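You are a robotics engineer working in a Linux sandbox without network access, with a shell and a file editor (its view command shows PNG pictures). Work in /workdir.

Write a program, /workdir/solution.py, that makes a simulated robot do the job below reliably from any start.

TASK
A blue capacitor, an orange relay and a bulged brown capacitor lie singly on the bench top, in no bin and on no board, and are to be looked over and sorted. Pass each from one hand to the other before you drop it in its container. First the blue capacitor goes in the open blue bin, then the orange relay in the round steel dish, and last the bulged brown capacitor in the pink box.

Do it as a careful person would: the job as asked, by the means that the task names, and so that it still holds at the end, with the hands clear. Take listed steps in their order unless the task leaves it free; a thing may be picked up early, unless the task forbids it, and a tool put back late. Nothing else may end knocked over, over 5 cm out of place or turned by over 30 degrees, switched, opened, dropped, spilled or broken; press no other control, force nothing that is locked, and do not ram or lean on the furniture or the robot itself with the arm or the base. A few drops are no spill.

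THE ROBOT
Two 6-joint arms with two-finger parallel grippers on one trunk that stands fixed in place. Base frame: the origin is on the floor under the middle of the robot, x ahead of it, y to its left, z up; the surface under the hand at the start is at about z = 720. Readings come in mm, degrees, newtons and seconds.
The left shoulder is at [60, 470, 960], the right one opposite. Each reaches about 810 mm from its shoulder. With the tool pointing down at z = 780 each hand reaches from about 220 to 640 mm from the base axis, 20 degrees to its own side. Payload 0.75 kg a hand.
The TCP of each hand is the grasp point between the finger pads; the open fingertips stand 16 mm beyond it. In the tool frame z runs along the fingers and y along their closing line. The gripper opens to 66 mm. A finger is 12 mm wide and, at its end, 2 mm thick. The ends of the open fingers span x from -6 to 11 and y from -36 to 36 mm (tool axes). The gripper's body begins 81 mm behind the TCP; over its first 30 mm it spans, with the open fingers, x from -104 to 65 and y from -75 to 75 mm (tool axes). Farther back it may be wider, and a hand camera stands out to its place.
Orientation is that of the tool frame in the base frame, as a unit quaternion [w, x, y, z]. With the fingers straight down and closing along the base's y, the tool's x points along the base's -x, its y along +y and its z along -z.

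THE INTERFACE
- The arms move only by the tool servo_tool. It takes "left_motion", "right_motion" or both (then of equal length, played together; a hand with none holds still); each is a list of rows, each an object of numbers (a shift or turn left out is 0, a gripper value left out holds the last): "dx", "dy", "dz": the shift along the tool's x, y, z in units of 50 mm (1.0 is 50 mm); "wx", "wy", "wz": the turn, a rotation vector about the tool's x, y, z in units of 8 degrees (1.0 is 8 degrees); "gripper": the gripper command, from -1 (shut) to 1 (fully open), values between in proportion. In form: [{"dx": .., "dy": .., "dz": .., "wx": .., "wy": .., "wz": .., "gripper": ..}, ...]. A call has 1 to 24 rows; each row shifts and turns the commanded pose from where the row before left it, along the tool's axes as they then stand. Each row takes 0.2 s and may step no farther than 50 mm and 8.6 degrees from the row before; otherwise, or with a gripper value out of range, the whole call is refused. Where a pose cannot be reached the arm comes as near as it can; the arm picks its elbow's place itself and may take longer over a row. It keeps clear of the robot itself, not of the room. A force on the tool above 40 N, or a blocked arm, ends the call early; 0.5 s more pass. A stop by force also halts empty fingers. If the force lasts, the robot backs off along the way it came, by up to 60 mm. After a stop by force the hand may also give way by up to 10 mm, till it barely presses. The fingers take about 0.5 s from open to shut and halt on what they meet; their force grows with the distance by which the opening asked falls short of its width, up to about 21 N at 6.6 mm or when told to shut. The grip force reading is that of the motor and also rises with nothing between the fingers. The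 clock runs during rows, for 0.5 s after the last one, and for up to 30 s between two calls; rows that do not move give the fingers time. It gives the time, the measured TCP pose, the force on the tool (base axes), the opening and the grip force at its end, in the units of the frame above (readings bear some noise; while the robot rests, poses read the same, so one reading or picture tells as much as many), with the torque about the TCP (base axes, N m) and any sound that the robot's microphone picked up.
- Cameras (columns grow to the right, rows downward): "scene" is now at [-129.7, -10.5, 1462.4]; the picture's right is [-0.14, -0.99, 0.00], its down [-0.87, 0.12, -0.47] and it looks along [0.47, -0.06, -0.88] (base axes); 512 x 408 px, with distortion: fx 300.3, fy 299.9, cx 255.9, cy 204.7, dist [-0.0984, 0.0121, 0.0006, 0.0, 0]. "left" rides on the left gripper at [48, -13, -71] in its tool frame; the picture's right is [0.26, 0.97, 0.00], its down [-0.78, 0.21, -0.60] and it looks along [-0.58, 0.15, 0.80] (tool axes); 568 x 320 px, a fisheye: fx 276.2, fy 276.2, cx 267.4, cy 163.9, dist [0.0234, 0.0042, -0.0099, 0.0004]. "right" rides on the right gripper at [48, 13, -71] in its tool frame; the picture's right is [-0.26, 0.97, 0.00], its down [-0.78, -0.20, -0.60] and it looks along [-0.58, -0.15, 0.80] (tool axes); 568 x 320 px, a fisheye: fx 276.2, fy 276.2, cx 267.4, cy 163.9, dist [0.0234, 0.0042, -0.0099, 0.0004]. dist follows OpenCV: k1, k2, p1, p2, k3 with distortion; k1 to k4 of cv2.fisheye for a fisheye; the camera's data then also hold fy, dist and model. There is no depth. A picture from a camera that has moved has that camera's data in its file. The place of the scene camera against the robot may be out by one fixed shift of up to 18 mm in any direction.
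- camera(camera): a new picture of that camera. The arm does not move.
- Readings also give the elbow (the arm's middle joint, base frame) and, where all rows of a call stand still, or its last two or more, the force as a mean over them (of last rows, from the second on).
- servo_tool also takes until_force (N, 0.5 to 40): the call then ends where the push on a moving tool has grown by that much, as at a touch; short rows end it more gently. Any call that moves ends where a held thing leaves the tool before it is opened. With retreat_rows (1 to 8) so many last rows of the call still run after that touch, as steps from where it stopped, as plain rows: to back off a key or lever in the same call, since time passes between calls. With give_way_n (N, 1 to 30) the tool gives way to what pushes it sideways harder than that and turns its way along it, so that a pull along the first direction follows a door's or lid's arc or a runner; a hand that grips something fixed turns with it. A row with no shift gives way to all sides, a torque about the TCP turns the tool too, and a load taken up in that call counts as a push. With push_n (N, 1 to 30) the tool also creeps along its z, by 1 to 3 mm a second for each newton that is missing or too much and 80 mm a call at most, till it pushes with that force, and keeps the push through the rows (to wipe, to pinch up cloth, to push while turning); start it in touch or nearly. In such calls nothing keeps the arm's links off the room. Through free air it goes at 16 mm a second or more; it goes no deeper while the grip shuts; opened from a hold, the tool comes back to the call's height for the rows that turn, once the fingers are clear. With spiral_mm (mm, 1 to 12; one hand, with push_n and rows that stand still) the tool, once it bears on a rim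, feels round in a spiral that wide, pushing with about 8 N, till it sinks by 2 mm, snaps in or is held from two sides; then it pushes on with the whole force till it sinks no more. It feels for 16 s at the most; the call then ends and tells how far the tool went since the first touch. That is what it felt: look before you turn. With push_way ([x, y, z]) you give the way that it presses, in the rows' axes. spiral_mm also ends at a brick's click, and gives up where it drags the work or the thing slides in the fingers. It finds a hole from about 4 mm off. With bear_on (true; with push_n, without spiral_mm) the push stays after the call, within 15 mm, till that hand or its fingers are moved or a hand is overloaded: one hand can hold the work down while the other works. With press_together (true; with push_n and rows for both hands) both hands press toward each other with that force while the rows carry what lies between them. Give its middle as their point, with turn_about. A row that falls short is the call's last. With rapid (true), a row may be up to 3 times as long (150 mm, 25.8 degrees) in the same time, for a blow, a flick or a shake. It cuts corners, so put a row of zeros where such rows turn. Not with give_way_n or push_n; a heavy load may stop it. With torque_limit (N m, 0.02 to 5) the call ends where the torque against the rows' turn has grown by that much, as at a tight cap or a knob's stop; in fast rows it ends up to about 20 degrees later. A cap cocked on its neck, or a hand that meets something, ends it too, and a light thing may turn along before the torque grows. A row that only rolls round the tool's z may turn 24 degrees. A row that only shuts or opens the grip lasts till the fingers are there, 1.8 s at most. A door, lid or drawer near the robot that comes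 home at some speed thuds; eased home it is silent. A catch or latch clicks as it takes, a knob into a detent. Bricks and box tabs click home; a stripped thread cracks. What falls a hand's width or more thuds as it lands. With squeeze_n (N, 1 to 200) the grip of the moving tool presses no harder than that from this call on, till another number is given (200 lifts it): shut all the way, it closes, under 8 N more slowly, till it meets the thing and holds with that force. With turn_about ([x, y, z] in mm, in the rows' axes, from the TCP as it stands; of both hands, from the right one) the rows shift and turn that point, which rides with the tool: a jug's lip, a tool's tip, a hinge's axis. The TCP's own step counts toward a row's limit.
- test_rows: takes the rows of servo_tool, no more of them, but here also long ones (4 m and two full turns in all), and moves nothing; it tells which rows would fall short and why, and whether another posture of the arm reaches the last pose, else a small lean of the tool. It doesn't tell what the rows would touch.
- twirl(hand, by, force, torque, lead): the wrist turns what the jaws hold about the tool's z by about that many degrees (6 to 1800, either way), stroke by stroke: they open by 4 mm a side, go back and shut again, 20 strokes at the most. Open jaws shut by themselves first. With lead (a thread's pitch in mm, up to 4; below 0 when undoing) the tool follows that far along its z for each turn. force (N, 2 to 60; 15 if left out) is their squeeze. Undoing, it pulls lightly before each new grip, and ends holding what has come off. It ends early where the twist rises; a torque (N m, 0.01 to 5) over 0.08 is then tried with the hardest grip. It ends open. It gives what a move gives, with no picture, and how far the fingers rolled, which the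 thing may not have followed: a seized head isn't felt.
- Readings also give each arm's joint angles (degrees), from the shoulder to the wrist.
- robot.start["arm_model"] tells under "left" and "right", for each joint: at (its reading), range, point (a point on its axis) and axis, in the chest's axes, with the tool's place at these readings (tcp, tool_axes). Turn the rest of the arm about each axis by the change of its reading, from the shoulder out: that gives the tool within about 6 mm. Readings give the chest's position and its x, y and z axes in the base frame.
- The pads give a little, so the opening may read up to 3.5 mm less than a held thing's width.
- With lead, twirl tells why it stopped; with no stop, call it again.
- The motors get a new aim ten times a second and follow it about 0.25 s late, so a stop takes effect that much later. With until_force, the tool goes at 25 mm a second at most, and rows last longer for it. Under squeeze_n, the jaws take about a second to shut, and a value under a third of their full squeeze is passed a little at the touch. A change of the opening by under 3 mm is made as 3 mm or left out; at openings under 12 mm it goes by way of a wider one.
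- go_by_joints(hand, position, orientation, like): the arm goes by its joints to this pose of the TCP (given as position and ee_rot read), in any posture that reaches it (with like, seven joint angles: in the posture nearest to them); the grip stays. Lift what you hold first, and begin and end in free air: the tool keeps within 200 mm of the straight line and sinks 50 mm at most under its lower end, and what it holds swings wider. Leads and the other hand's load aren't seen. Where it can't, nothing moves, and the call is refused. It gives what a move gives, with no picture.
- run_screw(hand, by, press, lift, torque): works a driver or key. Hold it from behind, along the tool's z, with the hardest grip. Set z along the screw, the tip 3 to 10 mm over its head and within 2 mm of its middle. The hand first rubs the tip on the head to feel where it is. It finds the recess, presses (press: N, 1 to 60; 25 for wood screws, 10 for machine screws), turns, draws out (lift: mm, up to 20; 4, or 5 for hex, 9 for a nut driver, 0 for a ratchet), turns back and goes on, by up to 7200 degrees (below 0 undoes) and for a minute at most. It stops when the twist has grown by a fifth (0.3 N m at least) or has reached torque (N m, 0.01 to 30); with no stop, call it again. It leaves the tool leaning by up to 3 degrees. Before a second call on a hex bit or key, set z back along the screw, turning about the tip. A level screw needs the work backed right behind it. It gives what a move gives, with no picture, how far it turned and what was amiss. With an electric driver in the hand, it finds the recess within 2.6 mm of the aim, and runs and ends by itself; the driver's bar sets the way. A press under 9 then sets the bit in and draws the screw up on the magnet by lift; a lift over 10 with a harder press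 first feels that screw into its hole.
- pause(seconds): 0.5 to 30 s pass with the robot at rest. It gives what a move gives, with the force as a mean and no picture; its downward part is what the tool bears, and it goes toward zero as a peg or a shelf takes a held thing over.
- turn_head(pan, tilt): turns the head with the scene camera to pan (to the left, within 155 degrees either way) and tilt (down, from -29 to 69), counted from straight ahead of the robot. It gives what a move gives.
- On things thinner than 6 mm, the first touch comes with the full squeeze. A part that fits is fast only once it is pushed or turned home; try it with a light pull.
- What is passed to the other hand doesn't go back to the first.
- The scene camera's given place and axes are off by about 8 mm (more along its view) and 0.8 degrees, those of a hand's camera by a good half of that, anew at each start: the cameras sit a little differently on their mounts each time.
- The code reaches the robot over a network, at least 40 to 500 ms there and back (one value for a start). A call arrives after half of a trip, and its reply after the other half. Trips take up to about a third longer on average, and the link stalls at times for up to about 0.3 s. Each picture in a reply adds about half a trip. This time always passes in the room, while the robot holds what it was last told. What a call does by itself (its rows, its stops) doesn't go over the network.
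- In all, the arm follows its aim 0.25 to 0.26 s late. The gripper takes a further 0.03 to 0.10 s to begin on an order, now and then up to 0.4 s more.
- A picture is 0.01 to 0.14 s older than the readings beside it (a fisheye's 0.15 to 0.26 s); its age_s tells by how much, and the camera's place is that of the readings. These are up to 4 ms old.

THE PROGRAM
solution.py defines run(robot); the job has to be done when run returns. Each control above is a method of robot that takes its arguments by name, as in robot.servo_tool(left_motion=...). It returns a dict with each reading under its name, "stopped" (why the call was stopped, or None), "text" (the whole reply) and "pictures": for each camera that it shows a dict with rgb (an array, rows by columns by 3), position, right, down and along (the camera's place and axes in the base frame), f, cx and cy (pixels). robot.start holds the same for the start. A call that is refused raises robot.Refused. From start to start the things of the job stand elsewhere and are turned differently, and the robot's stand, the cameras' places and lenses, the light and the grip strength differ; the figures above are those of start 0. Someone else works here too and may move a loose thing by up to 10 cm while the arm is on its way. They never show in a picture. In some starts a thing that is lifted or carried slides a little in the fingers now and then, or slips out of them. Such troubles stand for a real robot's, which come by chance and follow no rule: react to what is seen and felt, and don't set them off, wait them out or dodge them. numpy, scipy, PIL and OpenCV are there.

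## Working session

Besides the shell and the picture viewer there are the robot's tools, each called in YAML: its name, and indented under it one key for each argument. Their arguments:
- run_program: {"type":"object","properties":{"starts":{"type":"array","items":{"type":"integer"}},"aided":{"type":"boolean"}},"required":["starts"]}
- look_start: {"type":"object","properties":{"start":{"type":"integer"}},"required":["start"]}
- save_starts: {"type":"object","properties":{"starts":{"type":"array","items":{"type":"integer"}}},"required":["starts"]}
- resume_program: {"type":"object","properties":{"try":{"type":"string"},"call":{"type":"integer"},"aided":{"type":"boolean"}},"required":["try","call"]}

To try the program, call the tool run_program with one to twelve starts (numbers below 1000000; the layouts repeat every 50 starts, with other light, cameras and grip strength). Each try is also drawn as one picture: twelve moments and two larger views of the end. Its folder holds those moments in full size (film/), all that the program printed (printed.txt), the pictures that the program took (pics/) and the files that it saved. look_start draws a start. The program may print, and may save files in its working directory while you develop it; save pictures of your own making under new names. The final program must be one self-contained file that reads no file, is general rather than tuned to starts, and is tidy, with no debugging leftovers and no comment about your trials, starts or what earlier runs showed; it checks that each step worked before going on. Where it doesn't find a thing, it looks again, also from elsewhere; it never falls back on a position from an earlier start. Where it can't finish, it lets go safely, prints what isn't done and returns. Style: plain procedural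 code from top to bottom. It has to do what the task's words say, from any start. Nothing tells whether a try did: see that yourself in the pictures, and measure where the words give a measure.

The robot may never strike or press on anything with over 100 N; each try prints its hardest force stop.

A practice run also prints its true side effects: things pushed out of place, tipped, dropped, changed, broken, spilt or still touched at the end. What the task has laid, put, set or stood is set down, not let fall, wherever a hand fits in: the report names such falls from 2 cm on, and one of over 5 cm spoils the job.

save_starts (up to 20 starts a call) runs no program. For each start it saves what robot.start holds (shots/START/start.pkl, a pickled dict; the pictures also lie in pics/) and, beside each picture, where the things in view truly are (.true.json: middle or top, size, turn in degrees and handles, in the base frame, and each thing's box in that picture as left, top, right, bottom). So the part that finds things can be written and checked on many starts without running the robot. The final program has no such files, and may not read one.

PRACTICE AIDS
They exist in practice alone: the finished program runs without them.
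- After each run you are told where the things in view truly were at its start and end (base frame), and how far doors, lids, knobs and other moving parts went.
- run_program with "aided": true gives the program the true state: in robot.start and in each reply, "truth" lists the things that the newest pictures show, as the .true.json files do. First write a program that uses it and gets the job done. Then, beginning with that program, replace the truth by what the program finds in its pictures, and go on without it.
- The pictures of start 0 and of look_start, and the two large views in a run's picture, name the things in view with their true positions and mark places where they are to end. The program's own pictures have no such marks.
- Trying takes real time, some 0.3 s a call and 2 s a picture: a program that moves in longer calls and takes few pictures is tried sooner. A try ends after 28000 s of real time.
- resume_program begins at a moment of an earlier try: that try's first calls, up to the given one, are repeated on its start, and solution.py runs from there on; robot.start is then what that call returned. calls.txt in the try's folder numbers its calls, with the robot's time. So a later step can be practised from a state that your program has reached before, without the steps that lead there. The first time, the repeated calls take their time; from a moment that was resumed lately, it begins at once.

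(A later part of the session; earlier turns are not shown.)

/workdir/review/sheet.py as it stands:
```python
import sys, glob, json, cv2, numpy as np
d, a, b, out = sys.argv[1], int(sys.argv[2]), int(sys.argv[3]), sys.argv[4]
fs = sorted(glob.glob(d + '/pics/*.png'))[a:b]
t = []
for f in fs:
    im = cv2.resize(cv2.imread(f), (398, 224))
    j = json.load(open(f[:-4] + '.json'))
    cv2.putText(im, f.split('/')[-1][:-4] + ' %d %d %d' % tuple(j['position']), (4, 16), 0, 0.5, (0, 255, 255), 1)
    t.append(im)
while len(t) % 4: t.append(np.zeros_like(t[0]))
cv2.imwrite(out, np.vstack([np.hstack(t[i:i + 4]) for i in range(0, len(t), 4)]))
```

run_program:
  starts: [7000,7002,7005,7008,7011,7014,7017,7020,7023,7027]

```text
start 7000: the program ran to its end; ended at 270 s after 144 calls; force stops 0; side effects: none; picture: runs/041_start7000/film.png
truly, at the start (base frame, mm): blue capacitor middle [326.0, -110.0, 729.0], turned -90.0 degrees; blue parts bin middle [319.0, 159.0, 745.0], turned 80.0 degrees; orange relay middle [370.0, -56.0, 727.0], turned -60.0 degrees; steel dish middle [487.0, -39.0, 745.0], turned 67.0 degrees; bulged brown capacitor middle [306.0, 0.0, 729.0], turned -90.0 degrees; pink antistatic box middle [386.0, -284.0, 745.0], turned -72.0 degrees; sponge middle [580.0, -260.0, 736.0]; red bottle cap middle [770.0, -470.0, 943.0], turned -90.0 degrees; blue wiping cloth middle [482.0, -642.0, 801.0], its own corners [[360.0, -516.0, 801.0], [355.0, -755.0, 802.0], [597.0, -762.0, 801.0], [601.0, -523.0, 801.0]], 100% lying open; cleaner bottle middle [770.0, -470.0, 874.0], turned -90.0 degrees; tub lid middle [750.0, -260.0, 776.0], turned -90.0 degrees; job card middle [590.0, -80.0, 720.0], turned -93.0 degrees; parts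 tub middle [750.0, -260.0, 749.0], turned -90.0 degrees; blue ink pad middle [690.0, -135.0, 726.0], turned -90.0 degrees; board brush middle [560.0, 80.0, 736.0], turned 0.0 degrees; flux remover spray button middle [670.0, 85.0, 862.0], slid to -0.0 (shut 0.0, open 3.0)
truly, at the end (base frame, mm): blue capacitor middle [322.0, 162.0, 733.0], turned 129.0 degrees; blue parts bin middle [319.0, 159.0, 745.0], turned 80.0 degrees; orange relay middle [491.0, -39.0, 731.0], turned -47.0 degrees; steel dish middle [485.0, -45.0, 745.0], turned 66.0 degrees; bulged brown capacitor middle [394.0, -291.0, 733.0], turned -64.0 degrees; pink antistatic box middle [386.0, -284.0, 745.0], turned -72.0 degrees; blue wiping cloth middle [482.0, -642.0, 801.0], its own corners [[360.0, -516.0, 801.0], [355.0, -755.0, 802.0], [597.0, -762.0, 801.0], [601.0, -523.0, 801.0]], 100% lying open; sponge middle [580.0, -260.0, 736.0]; red control board middle [575.0, 560.0, 727.0], turned -90.0 degrees; parts scale middle [640.0, 240.0, 729.0], turned -90.0 degrees; top cabinet drawer middle [474.0, -640.0, 670.0], slid to 0.0 (shut 0.0, open 420.0); board brush middle [560.0, 80.0, 736.0], turned 0.0 degrees
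truly, parts that move: flux remover spray button slides from 0 (shut) to 3 (open) mm: -0 at the start, -0 to -0 on the way, -0 at the end; parts scale tare button slides from 0 (shut) to 2 (open) mm: -0 at the start, -0 to -0 on the way, -0 at the end; top cabinet drawer slides from 0 (shut) to 420 (open) mm: 0 at the start, 0 to 0 on the way, 0 at the end; green start button slides from 0 (shut) to 3 (open) mm: -0 at the start, -0 to -0 on the way, -0 at the end; print button slides from 0 (shut) to 3 (open) mm: -0 at the start, -0 to -0 on the way, -0 at the end; label printer switch turns from 0 (shut) to 60 (open) degrees: 0 at the start, 0 to 0 on the way, 0 at the end
The blue capacitor is in the blue bin.
The orange relay is in the steel dish.
The brown capacitor is in the pink box.

start 7002: the program ran to its end; ended at 304 s after 164 calls; force stops 0; side effects: none; picture: runs/041_start7002/film.png
truly, at the start (base frame, mm): blue capacitor middle [326.0, -60.0, 729.0], turned -90.0 degrees; blue parts bin middle [359.0, 247.0, 745.0], turned -157.0 degrees; orange relay middle [370.0, -6.0, 727.0], turned -60.0 degrees; steel dish middle [479.0, -13.0, 745.0], turned -38.0 degrees; bulged brown capacitor middle [306.0, 50.0, 729.0], turned -90.0 degrees; pink antistatic box middle [456.0, -237.0, 745.0], turned 97.0 degrees; board brush middle [560.0, 130.0, 736.0], turned 0.0 degrees; parts scale tare button middle [554.0, 235.0, 739.0], slid to -0.0 (shut 0.0, open 2.0); flux remover spray button middle [670.0, 135.0, 862.0], slid to -0.0 (shut 0.0, open 3.0); flux remover can middle [670.0, 135.0, 785.0], turned -90.0 degrees; job card middle [590.0, -30.0, 720.0], turned -93.0 degrees
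truly, at the end (base frame, mm): blue capacitor middle [357.0, 257.0, 733.0], turned 149.0 degrees; blue parts bin middle [359.0, 247.0, 745.0], turned -157.0 degrees; orange relay middle [484.0, -11.0, 731.0], turned 48.0 degrees; steel dish middle [476.0, -15.0, 745.0], turned -37.0 degrees; bulged brown capacitor middle [454.0, -240.0, 733.0], turned 31.0 degrees; pink antistatic box middle [456.0, -237.0, 745.0], turned 97.0 degrees; blue wiping cloth middle [482.0, -592.0, 801.0], its own corners [[359.0, -466.0, 801.0], [355.0, -705.0, 802.0], [596.0, -712.0, 801.0], [601.0, -473.0, 801.0]], 100% lying open; sponge middle [580.0, -210.0, 736.0]; top cabinet drawer middle [474.0, -590.0, 670.0], slid to 0.0 (shut 0.0, open 420.0); board brush middle [560.0, 130.0, 736.0], turned 0.0 degrees; parts scale middle [640.0, 290.0, 729.0], turned -90.0 degrees; red control board middle [575.0, 610.0, 727.0], turned -90.0 degrees; flux remover spray button middle [670.0, 135.0, 862.0], slid to -0.0 (shut 0.0, open 3.0)
truly, parts that move: parts scale tare button slides from 0 (shut) to 2 (open) mm: -0 at the start, -0 to -0 on the way, -0 at the end; flux remover spray button slides from 0 (shut) to 3 (open) mm: -0 at the start, -0 to -0 on the way, -0 at the end; top cabinet drawer slides from 0 (shut) to 420 (open) mm: 0 at the start, 0 to 0 on the way, 0 at the end; label printer switch turns from 0 (shut) to 60 (open) degrees: 0 at the start, 0 to 0 on the way, 0 at the end; green start button slides from 0 (shut) to 3 (open) mm: -0 at the start, -0 to -0 on the way, -0 at the end; print button slides from 0 (shut) to 3 (open) mm: -0 at the start, -0 to -0 on the way, -0 at the end
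The blue capacitor is in the blue bin.
The orange relay is in the steel dish.
The brown capacitor is in the pink box.

start 7005: the program ran to its end; ended at 255 s after 151 calls; force stops 0; side effects: none; picture: runs/041_start7005/film.png
truly, at the start (base frame, mm): blue capacitor middle [326.0, -60.0, 729.0], turned -90.0 degrees; blue parts bin middle [333.0, 195.0, 745.0], turned 171.0 degrees; orange relay middle [370.0, -6.0, 727.0], turned -60.0 degrees; steel dish middle [469.0, -50.0, 745.0], turned 122.0 degrees; bulged brown capacitor middle [306.0, 50.0, 729.0], turned -90.0 degrees; pink antistatic box middle [378.0, -207.0, 745.0], turned -10.0 degrees; board brush middle [560.0, 130.0, 736.0], turned 0.0 degrees; parts scale tare button middle [554.0, 235.0, 739.0], slid to -0.0 (shut 0.0, open 2.0); flux remover spray button middle [670.0, 135.0, 862.0], slid to -0.0 (shut 0.0, open 3.0); flux remover can middle [670.0, 135.0, 785.0], turned -90.0 degrees; sponge middle [580.0, -210.0, 736.0]; job card middle [590.0, -30.0, 720.0], turned -93.0 degrees; parts scale middle [640.0, 290.0, 729.0], turned -90.0 degrees
truly, at the end (base frame, mm): blue capacitor middle [305.0, 238.0, 733.0], turned 118.0 degrees; blue parts bin middle [333.0, 195.0, 745.0], turned 171.0 degrees; orange relay middle [480.0, -46.0, 731.0], turned 33.0 degrees; steel dish middle [471.0, -51.0, 745.0], turned 121.0 degrees; bulged brown capacitor middle [375.0, -215.0, 733.0], turned 39.0 degrees; pink antistatic box middle [378.0, -207.0, 745.0], turned -10.0 degrees; blue wiping cloth middle [482.0, -592.0, 801.0], its own corners [[360.0, -466.0, 801.0], [355.0, -705.0, 802.0], [597.0, -712.0, 801.0], [601.0, -473.0, 801.0]], 100% lying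 open; sponge middle [580.0, -210.0, 736.0]; top cabinet drawer middle [474.0, -590.0, 670.0], slid to 0.0 (shut 0.0, open 420.0); parts scale middle [640.0, 290.0, 729.0], turned -90.0 degrees; board brush middle [560.0, 130.0, 736.0], turned 0.0 degrees; blue capacitor middle [587.0, 585.0, 742.0], turned -90.0 degrees; red control board middle [575.0, 610.0, 727.0], turned -90.0 degrees
truly, parts that move: parts scale tare button slides from 0 (shut) to 2 (open) mm: -0 at the start, -0 to -0 on the way, -0 at the end; flux remover spray button slides from 0 (shut) to 3 (open) mm: -0 at the start, -0 to -0 on the way, -0 at the end; top cabinet drawer slides from 0 (shut) to 420 (open) mm: 0 at the start, 0 to 0 on the way, 0 at the end; label printer switch turns from 0 (shut) to 60 (open) degrees: 0 at the start, 0 to 0 on the way, 0 at the end; green start button slides from 0 (shut) to 3 (open) mm: -0 at the start, -0 to -0 on the way, -0 at the end; print button slides from 0 (shut) to 3 (open) mm: -0 at the start, -0 to -0 on the way, -0 at the end
The blue capacitor is in the blue bin.
The orange relay is in the steel dish.
The brown capacitor is in the pink box.

start 7008: the program ran to its end; ended at 298 s after 154 calls; force stops 0; side effects: none; picture: runs/041_start7008/film.png
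truly, at the start (base frame, mm): blue capacitor middle [276.0, -60.0, 729.0], turned -90.0 degrees; blue parts bin middle [319.0, 295.0, 745.0], turned 72.0 degrees; orange relay middle [320.0, -6.0, 727.0], turned -60.0 degrees; steel dish middle [415.0, 8.0, 745.0], turned 18.0 degrees; bulged brown capacitor middle [256.0, 50.0, 729.0], turned -90.0 degrees; pink antistatic box middle [318.0, -226.0, 745.0], turned -16.0 degrees; flux remover spray button middle [620.0, 135.0, 862.0], slid to -0.0 (shut 0.0, open 3.0); parts scale tare button middle [504.0, 235.0, 739.0], slid to -0.0 (shut 0.0, open 2.0); board brush middle [510.0, 130.0, 736.0], turned 0.0 degrees; flux remover can middle [620.0, 135.0, 785.0], turned -90.0 degrees; parts scale middle [590.0, 290.0, 729.0], turned -90.0 degrees; sponge middle [530.0, -210.0, 736.0]; job card middle [540.0, -30.0, 720.0], turned -93.0 degrees; label printer switch middle [700.0, 63.0, 789.0], turned to 0.0 degrees (shut 0.0, open 60.0)
truly, at the end (base frame, mm): blue capacitor middle [313.0, 302.0, 733.0], turned 147.0 degrees; blue parts bin middle [319.0, 295.0, 745.0], turned 72.0 degrees; orange relay middle [418.0, 5.0, 731.0], turned 127.0 degrees; steel dish middle [415.0, 8.0, 745.0], turned 18.0 degrees; bulged brown capacitor middle [297.0, -245.0, 733.0], turned -129.0 degrees; pink antistatic box middle [315.0, -224.0, 745.0], turned -16.0 degrees; blue wiping cloth middle [432.0, -592.0, 801.0], its own corners [[310.0, -466.0, 801.0], [305.0, -705.0, 802.0], [547.0, -712.0, 801.0], [551.0, -473.0, 801.0]], 100% lying open; sponge middle [530.0, -210.0, 736.0]; parts scale middle [590.0, 290.0, 729.0], turned -90.0 degrees; top cabinet drawer middle [424.0, -590.0, 670.0], slid to 0.0 (shut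 0.0, open 420.0); blue capacitor middle [537.0, 585.0, 742.0], turned -90.0 degrees; board brush middle [510.0, 130.0, 736.0], turned 0.0 degrees; red control board middle [525.0, 610.0, 727.0], turned -90.0 degrees; flux remover spray button middle [620.0, 135.0, 862.0], slid to -0.0 (shut 0.0, open 3.0); red bottle cap middle [720.0, -420.0, 943.0], turned -90.0 degrees; cleaner bottle middle [720.0, -420.0, 874.0], turned -90.0 degrees
truly, parts that move: flux remover spray button slides from 0 (shut) to 3 (open) mm: -0 at the start, -0 to -0 on the way, -0 at the end; parts scale tare button slides from 0 (shut) to 2 (open) mm: -0 at the start, -0 to -0 on the way, -0 at the end; label printer switch turns from 0 (shut) to 60 (open) degrees: 0 at the start, 0 to 0 on the way, 0 at the end; green start button slides from 0 (shut) to 3 (open) mm: -0 at the start, -0 to -0 on the way, -0 at the end; top cabinet drawer slides from 0 (shut) to 420 (open) mm: 0 at the start, 0 to 0 on the way, 0 at the end; print button slides from 0 (shut) to 3 (open) mm: -0 at the start, -0 to -0 on the way, -0 at the end
The blue capacitor is in the blue bin.
The orange relay is in the steel dish.
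The brown capacitor is in the pink box.

start 7011: the program ran to its end; ended at 280 s after 151 calls; force stops 0; side effects: none; picture: runs/041_start7011/film.png
truly, at the start (base frame, mm): blue capacitor middle [276.0, -60.0, 729.0], turned -90.0 degrees; blue parts bin middle [322.0, 250.0, 745.0], turned 162.0 degrees; orange relay middle [320.0, -6.0, 727.0], turned -60.0 degrees; steel dish middle [421.0, 45.0, 745.0], turned 177.0 degrees; bulged brown capacitor middle [256.0, 50.0, 729.0], turned -90.0 degrees; pink antistatic box middle [387.0, -166.0, 745.0], turned -35.0 degrees; flux remover spray button middle [620.0, 135.0, 862.0], slid to -0.0 (shut 0.0, open 3.0); sponge middle [530.0, -210.0, 736.0]; parts scale tare button middle [504.0, 235.0, 739.0], slid to -0.0 (shut 0.0, open 2.0); job card middle [540.0, -30.0, 720.0], turned -93.0 degrees; board brush middle [510.0, 130.0, 736.0], turned 0.0 degrees; flux remover can middle [620.0, 135.0, 785.0], turned -90.0 degrees; parts scale middle [590.0, 290.0, 729.0], turned -90.0 degrees; blue ink pad middle [640.0, -85.0, 726.0], turned -90.0 degrees; print button middle [700.0, 7.0, 784.0], slid to -0.0 (shut 0.0, open 3.0); tub lid middle [700.0, -210.0, 776.0], turned -90.0 degrees
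truly, at the end (base frame, mm): blue capacitor middle [317.0, 258.0, 733.0], turned 141.0 degrees; blue parts bin middle [322.0, 250.0, 745.0], turned 162.0 degrees; orange relay middle [424.0, 45.0, 731.0], turned 125.0 degrees; steel dish middle [421.0, 45.0, 745.0], turned 176.0 degrees; bulged brown capacitor middle [388.0, -165.0, 733.0], turned 45.0 degrees; pink antistatic box middle [386.0, -167.0, 745.0], turned -35.0 degrees; blue wiping cloth middle [432.0, -592.0, 801.0], its own corners [[309.0, -466.0, 801.0], [305.0, -705.0, 802.0], [546.0, -712.0, 801.0], [551.0, -473.0, 801.0]], 100% lying open; sponge middle [530.0, -210.0, 736.0]; parts scale middle [590.0, 290.0, 729.0], turned -90.0 degrees; top cabinet drawer middle [424.0, -590.0, 670.0], slid to 0.0 (shut 0.0, open 420.0); blue capacitor middle [537.0, 585.0, 742.0], turned -90.0 degrees; board brush middle [510.0, 130.0, 736.0], turned 0.0 degrees; red control board middle [525.0, 610.0, 727.0], turned -90.0 degrees; flux remover spray button middle [620.0, 135.0, 862.0], slid to -0.0 (shut 0.0, open 3.0); red bottle cap middle [720.0, -420.0, 943.0], turned -90.0 degrees; flux remover can middle [620.0, 135.0, 785.0], turned -90.0 degrees
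truly, parts that move: flux remover spray button slides from 0 (shut) to 3 (open) mm: -0 at the start, -0 to -0 on the way, -0 at the end; parts scale tare button slides from 0 (shut) to 2 (open) mm: -0 at the start, -0 to -0 on the way, -0 at the end; print button slides from 0 (shut) to 3 (open) mm: -0 at the start, -0 to -0 on the way, -0 at the end; green start button slides from 0 (shut) to 3 (open) mm: -0 at the start, -0 to -0 on the way, -0 at the end; top cabinet drawer slides from 0 (shut) to 420 (open) mm: 0 at the start, 0 to 0 on the way, 0 at the end; label printer switch turns from 0 (shut) to 60 (open) degrees: 0 at the start, 0 to 0 on the way, 0 at the end
The blue capacitor is in the blue bin.
The orange relay is in the steel dish.
The brown capacitor is in the pink box.

start 7014: the program ran to its end; ended at 268 s after 154 calls; force stops 0; side effects: none; picture: runs/041_start7014/film.png
truly, at the start (base frame, mm): blue capacitor middle [326.0, -110.0, 729.0], turned -90.0 degrees; blue parts bin middle [379.0, 224.0, 745.0], turned -82.0 degrees; orange relay middle [370.0, -56.0, 727.0], turned -60.0 degrees; steel dish middle [489.0, -29.0, 745.0], turned 95.0 degrees; bulged brown capacitor middle [306.0, 0.0, 729.0], turned -90.0 degrees; pink antistatic box middle [417.0, -239.0, 745.0], turned 131.0 degrees; parts scale tare button middle [554.0, 185.0, 739.0], slid to -0.0 (shut 0.0, open 2.0); board brush middle [560.0, 80.0, 736.0], turned 0.0 degrees; flux remover spray button middle [670.0, 85.0, 862.0], slid to -0.0 (shut 0.0, open 3.0); flux remover can middle [670.0, 85.0, 785.0], turned -90.0 degrees; parts scale middle [640.0, 240.0, 729.0], turned -90.0 degrees; sponge middle [580.0, -260.0, 736.0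]; job card middle [590.0, -80.0, 720.0], turned -93.0 degrees
truly, at the end (base frame, mm): blue capacitor middle [383.0, 213.0, 733.0], turned 138.0 degrees; blue parts bin middle [379.0, 224.0, 745.0], turned -82.0 degrees; orange relay middle [496.0, -20.0, 731.0], turned -44.0 degrees; steel dish middle [485.0, -31.0, 745.0], turned 96.0 degrees; bulged brown capacitor middle [414.0, -240.0, 733.0], turned 33.0 degrees; pink antistatic box middle [417.0, -239.0, 745.0], turned 131.0 degrees; blue wiping cloth middle [482.0, -642.0, 801.0], its own corners [[359.0, -516.0, 801.0], [355.0, -755.0, 802.0], [596.0, -762.0, 801.0], [601.0, -523.0, 801.0]], 100% lying open; sponge middle [580.0, -260.0, 736.0]; red control board middle [575.0, 560.0, 727.0], turned -90.0 degrees; top cabinet drawer middle [474.0, -640.0, 670.0], slid to 0.0 (shut 0.0, open 420.0); parts scale middle [640.0, 240.0, 729.0], turned -90.0 degrees; board brush middle [560.0, 80.0, 736.0], turned 0.0 degrees
truly, parts that move: parts scale tare button slides from 0 (shut) to 2 (open) mm: -0 at the start, -0 to -0 on the way, -0 at the end; flux remover spray button slides from 0 (shut) to 3 (open) mm: -0 at the start, -0 to -0 on the way, -0 at the end; green start button slides from 0 (shut) to 3 (open) mm: -0 at the start, -0 to -0 on the way, -0 at the end; top cabinet drawer slides from 0 (shut) to 420 (open) mm: 0 at the start, 0 to 0 on the way, 0 at the end; print button slides from 0 (shut) to 3 (open) mm: -0 at the start, -0 to -0 on the way, -0 at the end; label printer switch turns from 0 (shut) to 60 (open) degrees: 0 at the start, 0 to 0 on the way, 0 at the end
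The blue capacitor is in the blue bin.
The orange relay is in the steel dish.
The brown capacitor is in the pink box.

start 7017: the program ran to its end; ended at 275 s after 155 calls; force stops 0; side effects: none; picture: runs/041_start7017/film.png
truly, at the start (base frame, mm): blue capacitor middle [326.0, -160.0, 729.0], turned -90.0 degrees; blue parts bin middle [311.0, 143.0, 745.0], turned 90.0 degrees; orange relay middle [370.0, -106.0, 727.0], turned -60.0 degrees; steel dish middle [462.0, -138.0, 745.0], turned 73.0 degrees; bulged brown capacitor middle [306.0, -50.0, 729.0], turned -90.0 degrees; pink antistatic box middle [329.0, -332.0, 745.0], turned -102.0 degrees; sponge middle [580.0, -310.0, 736.0]; board brush middle [560.0, 30.0, 736.0], turned 0.0 degrees; parts scale tare button middle [554.0, 135.0, 739.0], slid to -0.0 (shut 0.0, open 2.0); flux remover spray button middle [670.0, 35.0, 862.0], slid to -0.0 (shut 0.0, open 3.0); job card middle [590.0, -130.0, 720.0], turned -93.0 degrees; blue wiping cloth middle [482.0, -692.0, 801.0], its own corners [[359.0, -566.0, 801.0], [355.0, -805.0, 802.0], [596.0, -812.0, 801.0], [601.0, -573.0, 801.0]], 100% lying open
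truly, at the end (base frame, mm): blue capacitor middle [295.0, 147.0, 733.0], turned -54.0 degrees; blue parts bin middle [311.0, 143.0, 745.0], turned 90.0 degrees; orange relay middle [461.0, -138.0, 731.0], turned -51.0 degrees; steel dish middle [462.0, -136.0, 745.0], turned 73.0 degrees; bulged brown capacitor middle [324.0, -336.0, 733.0], turned 25.0 degrees; pink antistatic box middle [329.0, -332.0, 745.0], turned -102.0 degrees; sponge middle [580.0, -310.0, 736.0]; blue capacitor middle [587.0, 485.0, 742.0], turned -90.0 degrees; red control board middle [575.0, 510.0, 727.0], turned -90.0 degrees; blue wiping cloth middle [482.0, -692.0, 801.0], its own corners [[359.0, -566.0, 801.0], [355.0, -805.0, 802.0], [596.0, -812.0, 801.0], [601.0, -573.0, 801.0]], 100% lying open; job card middle [590.0, -130.0, 720.0], turned -93.0 degrees; parts scale middle [640.0, 190.0, 729.0], turned -90.0 degrees
truly, parts that move: parts scale tare button slides from 0 (shut) to 2 (open) mm: -0 at the start, -0 to -0 on the way, -0 at the end; flux remover spray button slides from 0 (shut) to 3 (open) mm: -0 at the start, -0 to -0 on the way, -0 at the end; green start button slides from 0 (shut) to 3 (open) mm: -0 at the start, -0 to -0 on the way, -0 at the end; print button slides from 0 (shut) to 3 (open) mm: -0 at the start, -0 to -0 on the way, -0 at the end; label printer switch turns from 0 (shut) to 60 (open) degrees: 0 at the start, 0 to 0 on the way, 0 at the end; top cabinet drawer slides from 0 (shut) to 420 (open) mm: 0 at the start, 0 to 0 on the way, 0 at the end
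The blue capacitor is in the blue bin.
The orange relay is in the steel dish.
The brown capacitor is in the pink box.

start 7020: the program ran to its end; ended at 291 s after 156 calls; force stops 0; side effects: none; picture: runs/041_start7020/film.png
truly, at the start (base frame, mm): blue capacitor middle [326.0, -60.0, 729.0], turned -90.0 degrees; blue parts bin middle [323.0, 196.0, 745.0], turned 0.0 degrees; orange relay middle [370.0, -6.0, 727.0], turned -60.0 degrees; steel dish middle [477.0, -7.0, 745.0], turned -34.0 degrees; bulged brown capacitor middle [306.0, 50.0, 729.0], turned -90.0 degrees; pink antistatic box middle [345.0, -159.0, 745.0], turned 112.0 degrees; sponge middle [580.0, -210.0, 736.0]; parts scale tare button middle [554.0, 235.0, 739.0], slid to -0.0 (shut 0.0, open 2.0); board brush middle [560.0, 130.0, 736.0], turned 0.0 degrees; flux remover spray button middle [670.0, 135.0, 862.0], slid to -0.0 (shut 0.0, open 3.0); job card middle [590.0, -30.0, 720.0], turned -93.0 degrees; flux remover can middle [670.0, 135.0, 785.0], turned -90.0 degrees
truly, at the end (base frame, mm): blue capacitor middle [317.0, 192.0, 733.0], turned 129.0 degrees; blue parts bin middle [323.0, 196.0, 745.0], turned 0.0 degrees; orange relay middle [491.0, 60.0, 731.0], turned -143.0 degrees; steel dish middle [486.0, 49.0, 745.0], turned -36.0 degrees; bulged brown capacitor middle [348.0, -163.0, 733.0], turned 42.0 degrees; pink antistatic box middle [345.0, -159.0, 745.0], turned 112.0 degrees; blue wiping cloth middle [482.0, -592.0, 801.0], its own corners [[359.0, -466.0, 801.0], [355.0, -705.0, 802.0], [596.0, -712.0, 801.0], [601.0, -473.0, 801.0]], 100% lying open; parts scale tare button middle [554.0, 235.0, 739.0], slid to -0.0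 (shut 0.0, open 2.0); sponge middle [580.0, -210.0, 736.0]; top cabinet drawer middle [474.0, -590.0, 670.0], slid to 0.0 (shut 0.0, open 420.0); parts scale middle [640.0, 290.0, 729.0], turned -90.0 degrees; board brush middle [560.0, 130.0, 736.0], turned 0.0 degrees; red control board middle [575.0, 610.0, 727.0], turned -90.0 degrees; flux remover spray button middle [670.0, 135.0, 862.0], slid to -0.0 (shut 0.0, open 3.0)
truly, parts that move: parts scale tare button slides from 0 (shut) to 2 (open) mm: -0 at the start, -0 to -0 on the way, -0 at the end; flux remover spray button slides from 0 (shut) to 3 (open) mm: -0 at the start, -0 to -0 on the way, -0 at the end; top cabinet drawer slides from 0 (shut) to 420 (open) mm: 0 at the start, 0 to 0 on the way, 0 at the end; label printer switch turns from 0 (shut) to 60 (open) degrees: 0 at the start, 0 to 0 on the way, 0 at the end; green start button slides from 0 (shut) to 3 (open) mm: -0 at the start, -0 to -0 on the way, -0 at the end; print button slides from 0 (shut) to 3 (open) mm: -0 at the start, -0 to -0 on the way, -0 at the end
The blue capacitor is in the blue bin.
The orange relay is in the steel dish.
The brown capacitor is in the pink box.

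start 7023: the program ran to its end; ended at 264 s after 153 calls; force stops 0; side effects: none; picture: runs/041_start7023/film.png
truly, at the start (base frame, mm): blue capacitor middle [276.0, -110.0, 729.0], turned -90.0 degrees; blue parts bin middle [307.0, 164.0, 745.0], turned -76.0 degrees; orange relay middle [320.0, -56.0, 727.0], turned -60.0 degrees; steel dish middle [436.0, -34.0, 745.0], turned 14.0 degrees; bulged brown capacitor middle [256.0, 0.0, 729.0], turned -90.0 degrees; pink antistatic box middle [414.0, -199.0, 745.0], turned -87.0 degrees; flux remover spray button middle [620.0, 85.0, 862.0], slid to -0.0 (shut 0.0, open 3.0); board brush middle [510.0, 80.0, 736.0], turned 0.0 degrees; parts scale tare button middle [504.0, 185.0, 739.0], slid to -0.0 (shut 0.0, open 2.0); job card middle [540.0, -80.0, 720.0], turned -93.0 degrees
truly, at the end (base frame, mm): blue capacitor middle [320.0, 154.0, 733.0], turned 130.0 degrees; blue parts bin middle [307.0, 164.0, 745.0], turned -76.0 degrees; orange relay middle [436.0, -27.0, 731.0], turned -36.0 degrees; steel dish middle [431.0, -30.0, 745.0], turned 14.0 degrees; bulged brown capacitor middle [415.0, -194.0, 733.0], turned 45.0 degrees; pink antistatic box middle [414.0, -199.0, 745.0], turned -87.0 degrees; sponge middle [530.0, -260.0, 736.0]; blue wiping cloth middle [432.0, -642.0, 801.0], its own corners [[310.0, -516.0, 801.0], [305.0, -755.0, 802.0], [547.0, -762.0, 801.0], [551.0, -523.0, 801.0]], 100% lying open; blue capacitor middle [537.0, 535.0, 742.0], turned -90.0 degrees; red control board middle [525.0, 560.0, 727.0], turned -90.0 degrees; parts scale middle [590.0, 240.0, 729.0], turned -90.0 degrees; top cabinet drawer middle [424.0, -640.0, 670.0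], slid to 0.0 (shut 0.0, open 420.0); board brush middle [510.0, 80.0, 736.0], turned 0.0 degrees; red bottle cap middle [720.0, -470.0, 943.0], turned -90.0 degrees; cleaner bottle middle [720.0, -470.0, 874.0], turned -90.0 degrees; flux remover spray button middle [620.0, 85.0, 862.0], slid to -0.0 (shut 0.0, open 3.0)
truly, parts that move: flux remover spray button slides from 0 (shut) to 3 (open) mm: -0 at the start, -0 to -0 on the way, -0 at the end; parts scale tare button slides from 0 (shut) to 2 (open) mm: -0 at the start, -0 to -0 on the way, -0 at the end; board tester switch turns from 0 (shut) to 60 (open) degrees: 0 at the start, 0 to 0 on the way, 0 at the end; top cabinet drawer slides from 0 (shut) to 420 (open) mm: 0 at the start, 0 to 0 on the way, 0 at the end; label printer switch turns from 0 (shut) to 60 (open) degrees: 0 at the start, 0 to 0 on the way, 0 at the end; green start button slides from 0 (shut) to 3 (open) mm: -0 at the start, -0 to -0 on the way, -0 at the end; print button slides from 0 (shut) to 3 (open) mm: -0 at the start, -0 to -0 on the way, -0 at the end
The blue capacitor is in the blue bin.
The orange relay is in the steel dish.
The brown capacitor is in the pink box.

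start 7027: the program ran to its end; ended at 250 s after 145 calls; force stops 0; side effects: none; picture: runs/041_start7027/film.png
truly, at the start (base frame, mm): blue capacitor middle [276.0, -110.0, 729.0], turned -90.0 degrees; blue parts bin middle [311.0, 217.0, 745.0], turned -15.0 degrees; orange relay middle [320.0, -56.0, 727.0], turned -60.0 degrees; steel dish middle [394.0, 43.0, 745.0], turned 96.0 degrees; bulged brown capacitor middle [256.0, 0.0, 729.0], turned -90.0 degrees; pink antistatic box middle [402.0, -186.0, 745.0], turned 151.0 degrees; sponge middle [530.0, -260.0, 736.0]; job card middle [540.0, -80.0, 720.0], turned -93.0 degrees; board brush middle [510.0, 80.0, 736.0], turned 0.0 degrees; flux remover spray button middle [620.0, 85.0, 862.0], slid to -0.0 (shut 0.0, open 3.0); parts scale tare button middle [504.0, 185.0, 739.0], slid to -0.0 (shut 0.0, open 2.0); blue ink pad middle [640.0, -135.0, 726.0], turned -90.0 degrees; flux remover can middle [620.0, 85.0, 785.0], turned -90.0 degrees; print button middle [700.0, -43.0, 784.0], slid to -0.0 (shut 0.0, open 3.0)
truly, at the end (base frame, mm): blue capacitor middle [304.0, 229.0, 733.0], turned -53.0 degrees; blue parts bin middle [311.0, 217.0, 745.0], turned -15.0 degrees; orange relay middle [398.0, 40.0, 731.0], turned 136.0 degrees; steel dish middle [394.0, 43.0, 745.0], turned 95.0 degrees; bulged brown capacitor middle [401.0, -189.0, 733.0], turned 44.0 degrees; pink antistatic box middle [402.0, -186.0, 745.0], turned 151.0 degrees; sponge middle [530.0, -260.0, 736.0]; blue wiping cloth middle [432.0, -642.0, 801.0], its own corners [[309.0, -516.0, 801.0], [305.0, -755.0, 802.0], [546.0, -762.0, 801.0], [551.0, -523.0, 801.0]], 100% lying open; parts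 scale tare button middle [504.0, 185.0, 739.0], slid to -0.0 (shut 0.0, open 2.0); red control board middle [525.0, 560.0, 727.0], turned -90.0 degrees; parts scale middle [590.0, 240.0, 729.0], turned -90.0 degrees; green start button middle [647.0, 390.0, 752.0], slid to -0.0 (shut 0.0, open 3.0); top cabinet drawer middle [424.0, -640.0, 670.0], slid to 0.0 (shut 0.0, open 420.0); board brush middle [510.0, 80.0, 736.0], turned 0.0 degrees; red bottle cap middle [720.0, -470.0, 943.0], turned -90.0 degrees; cleaner bottle middle [720.0, -470.0, 874.0], turned -90.0 degrees
truly, parts that move: flux remover spray button slides from 0 (shut) to 3 (open) mm: -0 at the start, -0 to -0 on the way, -0 at the end; parts scale tare button slides from 0 (shut) to 2 (open) mm: -0 at the start, -0 to -0 on the way, -0 at the end; print button slides from 0 (shut) to 3 (open) mm: -0 at the start, -0 to -0 on the way, -0 at the end; green start button slides from 0 (shut) to 3 (open) mm: -0 at the start, -0 to -0 on the way, -0 at the end; top cabinet drawer slides from 0 (shut) to 420 (open) mm: 0 at the start, 0 to 0 on the way, 0 at the end; board tester switch turns from 0 (shut) to 60 (open) degrees: 0 at the start, 0 to 0 on the way, 0 at the end; label printer switch turns from 0 (shut) to 60 (open) degrees: 0 at the start, 0 to 0 on the way, 0 at the end
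The blue capacitor is in the blue bin.
The orange relay is in the steel dish.
The brown capacitor is in the pink box.
```

```bash
cd /workdir && ls runs/041_start7020/pics/*.png | sed 's/.*\///' | tr '\n' ' ' && python3 review/sheet.py runs/041_start7020 3 23 review/s7020a.png && python3 review/sheet.py runs/041_start7020 23 43 review/s7020b.png && md5sum solution.py runs/041_start7020/solution.py
```

```text
000_left.png 000_right.png 000_scene.png 008_left.png 011_left.png 016_right.png 019_right.png 024_left.png 031_right.png 035_right.png 037_right.png 048_left.png 050_left.png 053_left.png 063_left.png 066_left.png 077_left.png 082_right.png 088_left.png 094_left.png 097_left.png 110_right.png 112_right.png 114_right.png 125_right.png 128_right.png 137_right.png 139_right.png 142_right.png 147_left.png 151_left.png 153_left.png 162_right.png 164_right.png 166_right.png 176_right.png 178_right.png 187_right.png 00864f28a93ce9c4e3bea4f2e181b5eb  solution.py
00864f28a93ce9c4e3bea4f2e181b5eb  runs/041_start7020/solution.py
```

View /workdir/review/s7020a.png

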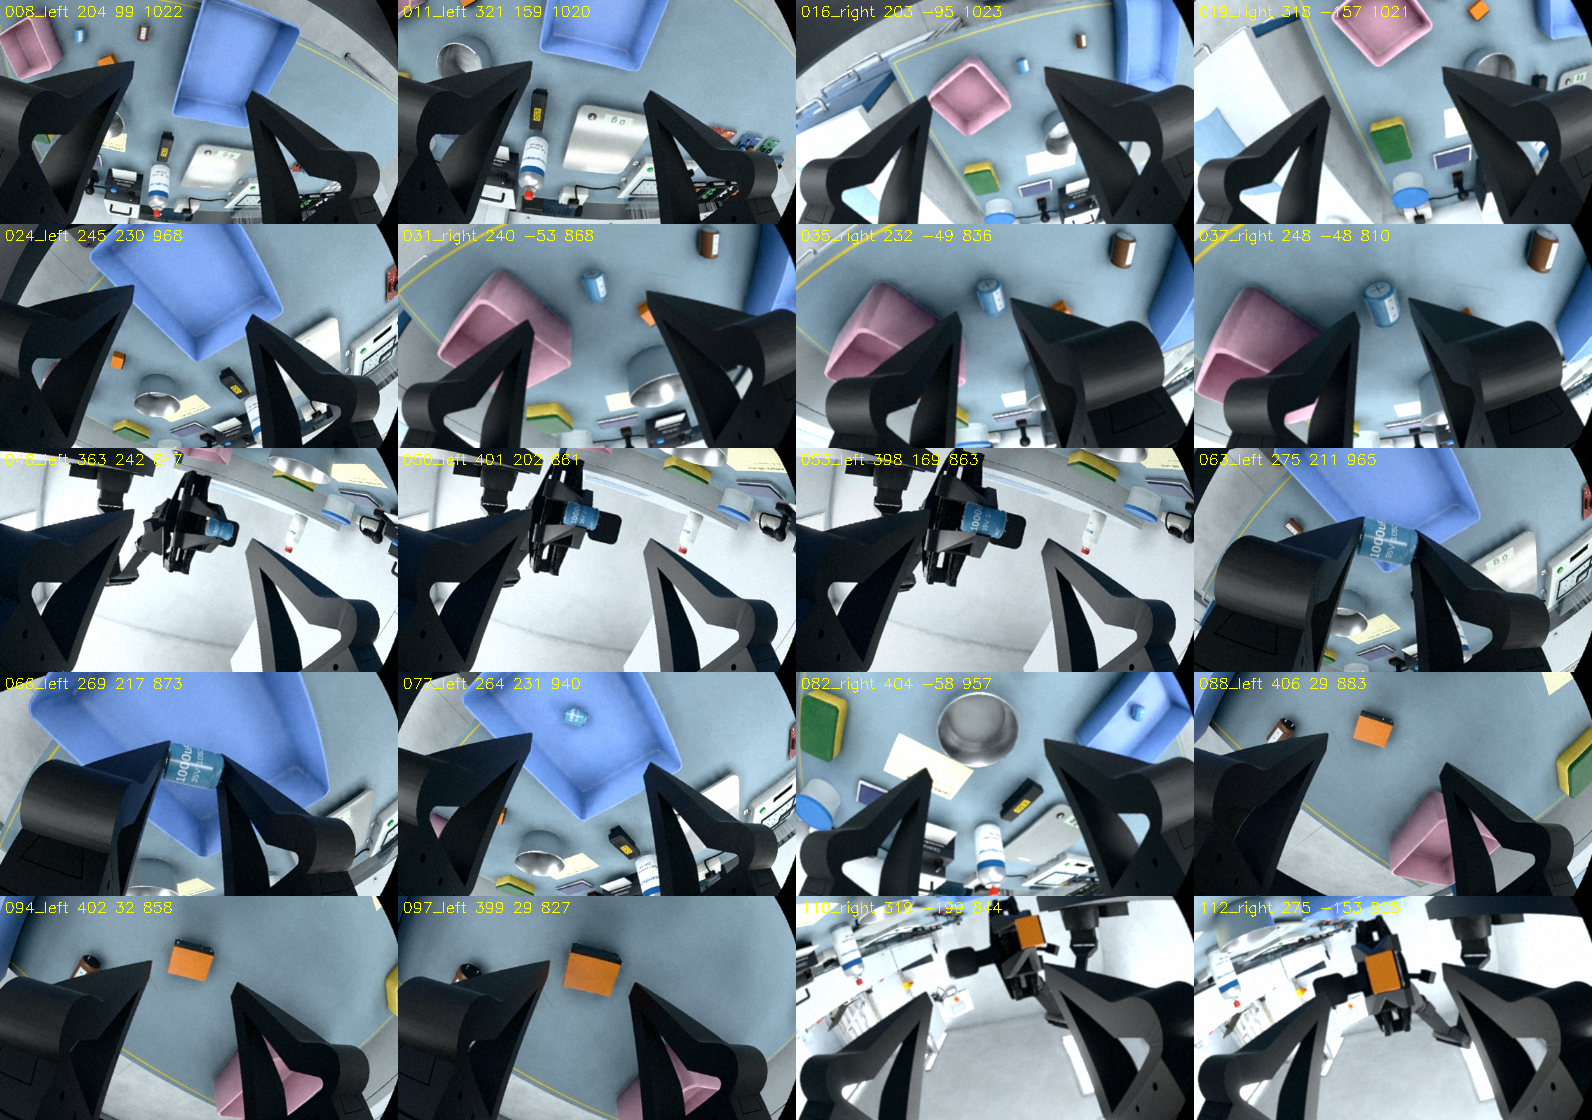

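View /workdir/review/s7020b.png

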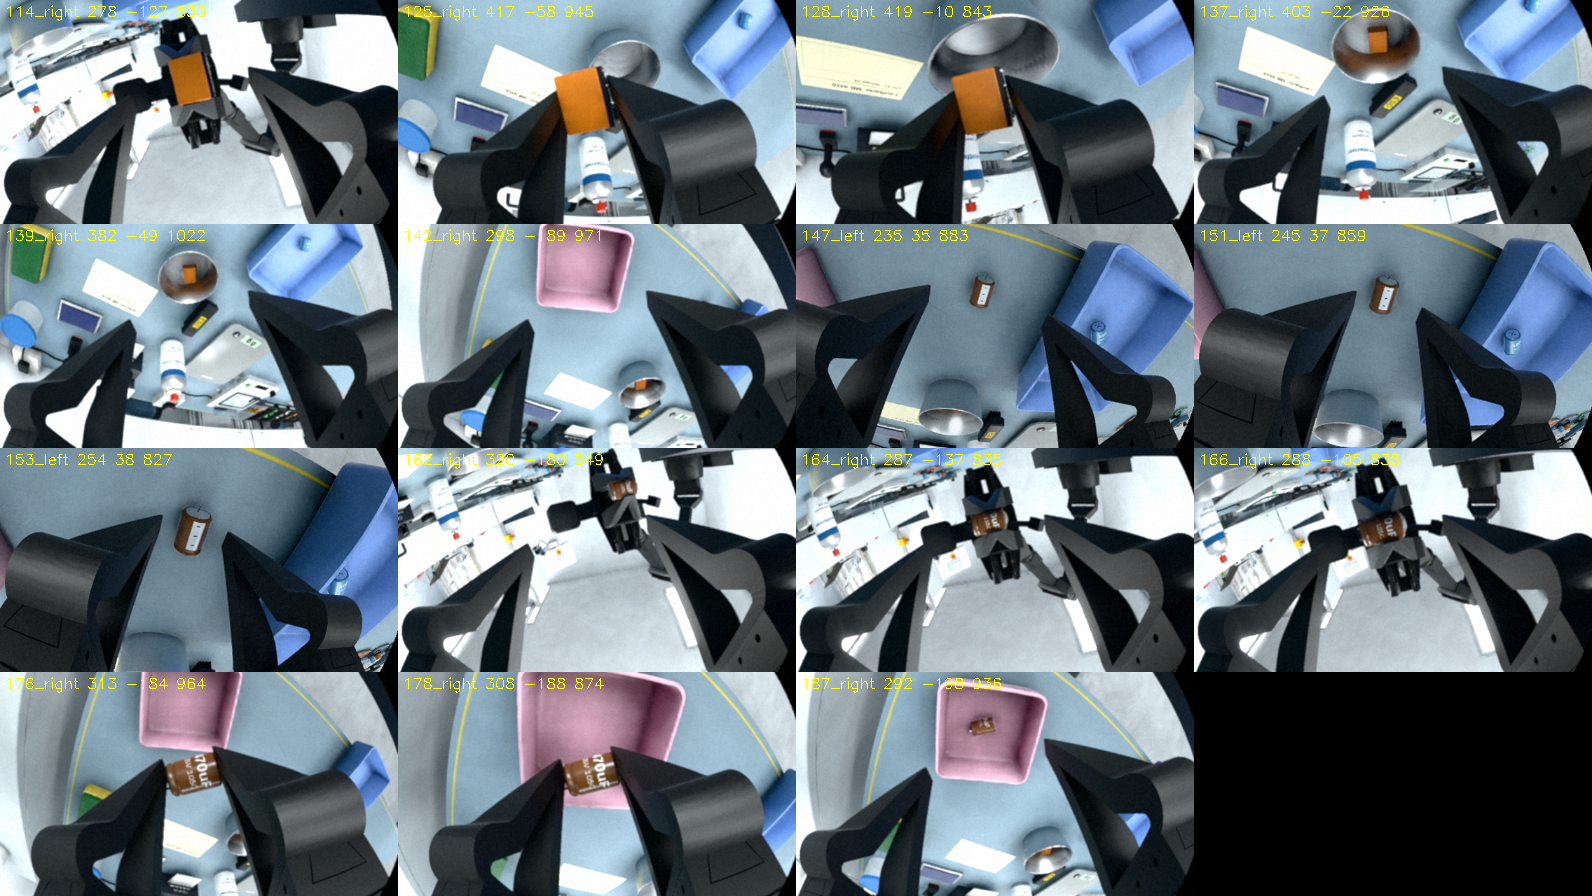

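View /workdir/runs/041_start7020/film.png

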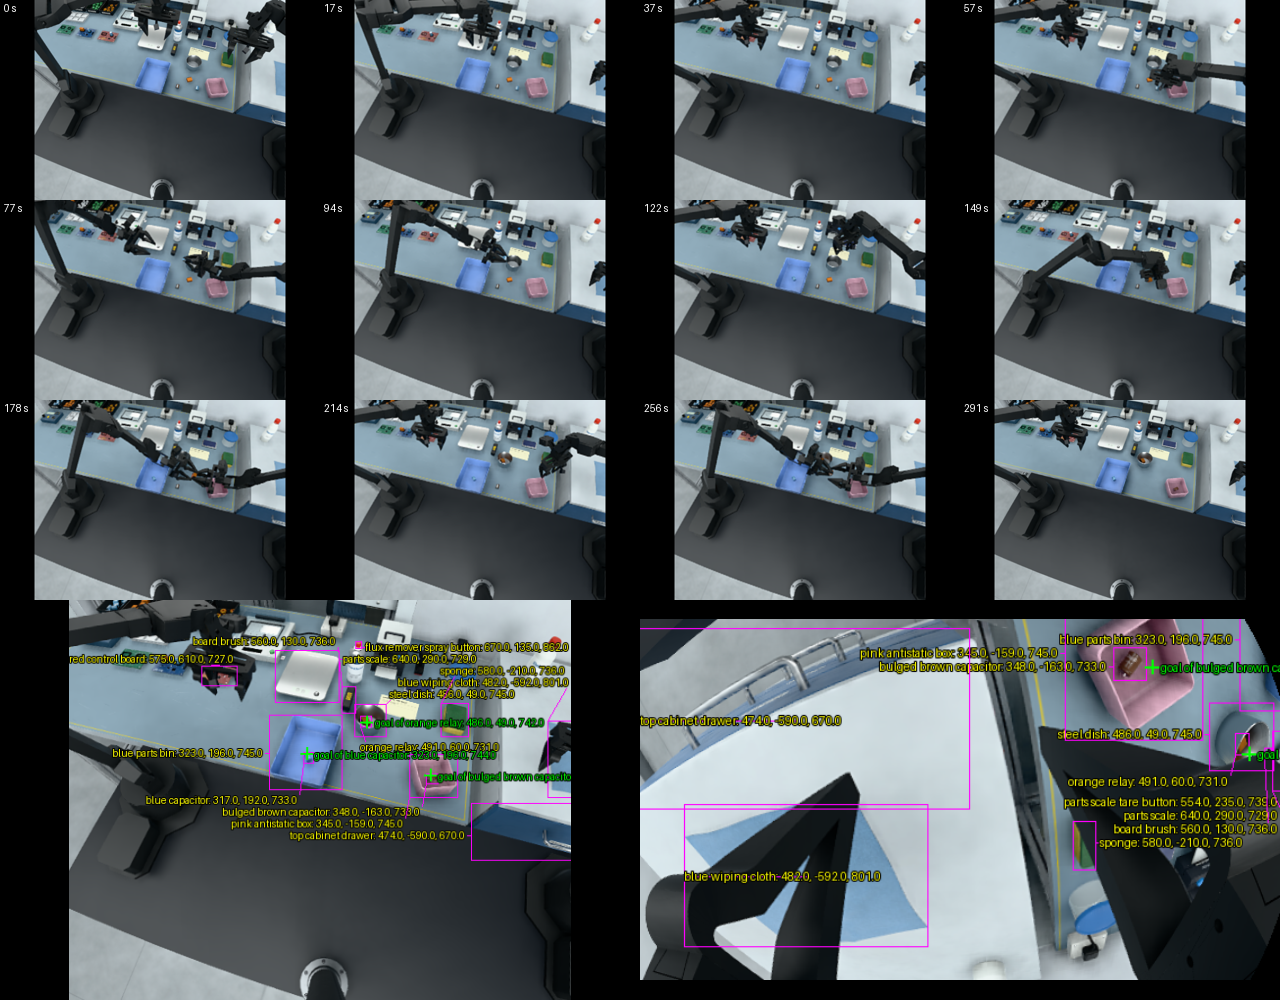

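```bash
cd /workdir && awk '{printf "%s %s %s | ",$1,$2,$4}' runs/041_start7020/calls.txt | cut -c1-3200; echo; grep -n camera runs/041_start7020/calls.txt | cut -d' ' -f1-2 | tr '\n' ';'
cat > solution.py <<'E'
def run(robot):
    r = robot.start
    print({k: r[k] for k in ("t", "left_position", "right_position")})
    for t in robot.camera(camera="scene").get("truth", []):
        if "dish" in t["name"]:
            print("DISH", t.get("centre"))
E
```

```text
1 4.3 servo_tool | 2 5.3 go_by_joints | 3 7.6 servo_tool | 4 8.6 go_by_joints | 5 11.2 servo_tool | 6 11.4 camera | 7 17.0 servo_tool | 8 17.2 camera | 9 21.4 servo_tool | 10 22.3 go_by_joints | 11 24.8 servo_tool | 12 25.1 camera | 13 30.8 servo_tool | 14 31.1 camera | 15 36.7 servo_tool | 16 37.6 go_by_joints | 17 40.0 servo_tool | 18 40.2 camera | 19 44.9 servo_tool | 20 45.9 go_by_joints | 21 50.2 servo_tool | 22 51.5 servo_tool | 23 51.8 camera | 24 57.1 servo_tool | 25 58.4 servo_tool | 26 58.6 camera | 27 60.8 servo_tool | 28 61.0 camera | 29 62.9 servo_tool | 30 64.0 servo_tool | 31 66.2 servo_tool | 32 71.1 servo_tool | 33 75.4 servo_tool | 34 77.0 servo_tool | 35 78.5 servo_tool | 36 78.7 camera | 37 80.5 servo_tool | 38 80.7 camera | 39 82.0 servo_tool | 40 82.3 camera | 41 84.1 servo_tool | 42 85.2 servo_tool | 43 86.3 servo_tool | 44 87.8 servo_tool | 45 92.8 servo_tool | 46 93.7 go_by_joints | 47 98.0 servo_tool | 48 98.2 camera | 49 101.5 servo_tool | 50 101.8 camera | 51 103.4 servo_tool | 52 105.6 servo_tool | 53 106.9 servo_tool | 54 108.2 servo_tool | 55 109.3 servo_tool | 56 111.3 servo_tool | 57 112.4 servo_tool | 58 113.5 servo_tool | 59 113.7 camera | 60 117.3 servo_tool | 61 118.5 go_by_joints | 62 121.6 servo_tool | 63 121.8 camera | 64 126.6 servo_tool | 65 127.6 go_by_joints | 66 133.2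 servo_tool | 67 134.3 servo_tool | 68 134.6 camera | 69 139.9 servo_tool | 70 141.0 servo_tool | 71 142.2 servo_tool | 72 143.3 servo_tool | 73 143.5 camera | 74 146.0 servo_tool | 75 147.1 servo_tool | 76 147.4 camera | 77 149.4 servo_tool | 78 150.7 servo_tool | 79 152.3 servo_tool | 80 154.4 servo_tool | 81 159.5 servo_tool | 82 164.9 servo_tool | 83 166.2 servo_tool | 84 167.3 servo_tool | 85 168.9 servo_tool | 86 169.1 camera | 87 170.8 servo_tool | 88 171.0 camera | 89 172.6 servo_tool | 90 172.8 camera | 91 174.8 servo_tool | 92 176.1 servo_tool | 93 177.2 servo_tool | 94 178.3 servo_tool | 95 179.8 servo_tool | 96 184.0 servo_tool | 97 184.9 go_by_joints | 98 190.6 servo_tool | 99 190.8 camera | 100 193.7 servo_tool | 101 195.0 servo_tool | 102 195.2 camera | 103 196.8 servo_tool | 104 198.8 servo_tool | 105 199.8 servo_tool | 106 201.1 servo_tool | 107 203.2 servo_tool | 108 204.3 servo_tool | 109 205.7 servo_tool | 110 205.9 camera | 111 209.7 servo_tool | 112 209.9 camera | 113 214.3 servo_tool | 114 214.5 camera | 115 219.4 servo_tool | 116 220.4 go_by_joints | 117 224.2 servo_tool | 118 225.3 servo_tool | 119 225.6 camera | 120 229.4 servo_tool | 121 230.7 servo_tool | 122 230.9 camera | 123 232.9 servo_tool | 124 233.2 camera | 125 234.9 servo_tool | 126 236.1 servo_tool | 127 238.3 servo_tool | 128 243.4 servo_tool | 129 247.5 servo_tool | 130 248.8 servo_tool | 131 250.4 servo_tool | 132 250.6 camera | 133 252.4 servo_tool | 134 252.6 camera | 135 254.1 servo_tool | 136 254.3 camera | 137 256.3 servo_tool | 138 257.9 servo_tool | 139 259.1 servo_tool | 140 260.6 servo_tool | 141 264.8 servo_tool | 142 265.7 go_by_joints | 143 270.6 servo_tool | 144 270.8 camera | 145 274.1 servo_tool | 146 274.3 camera | 147 275.9 servo_tool | 148 278.2 servo_tool | 149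 279.9 servo_tool | 150 281.1 servo_tool | 151 283.1 servo_tool | 1

6:6 11.4;8:8 17.2;12:12 25.1;14:14 31.1;18:18 40.2;23:23 51.8;26:26 58.6;28:28 61.0;36:36 78.7;38:38 80.7;40:40 82.3;48:48 98.2;50:50 101.8;59:59 113.7;63:63 121.8;68:68 134.6;73:73 143.5;76:76 147.4;86:86 169.1;88:88 171.0;90:90 172.8;99:99 190.8;102:102 195.2;110:110 205.9;112:112 209.9;114:114 214.5;119:119 225.6;122:122 230.9;124:124 233.2;132:132 250.6;134:134 252.6;136:136 254.3;144:144 270.8;146:146 274.3;154:154 285.6;
```

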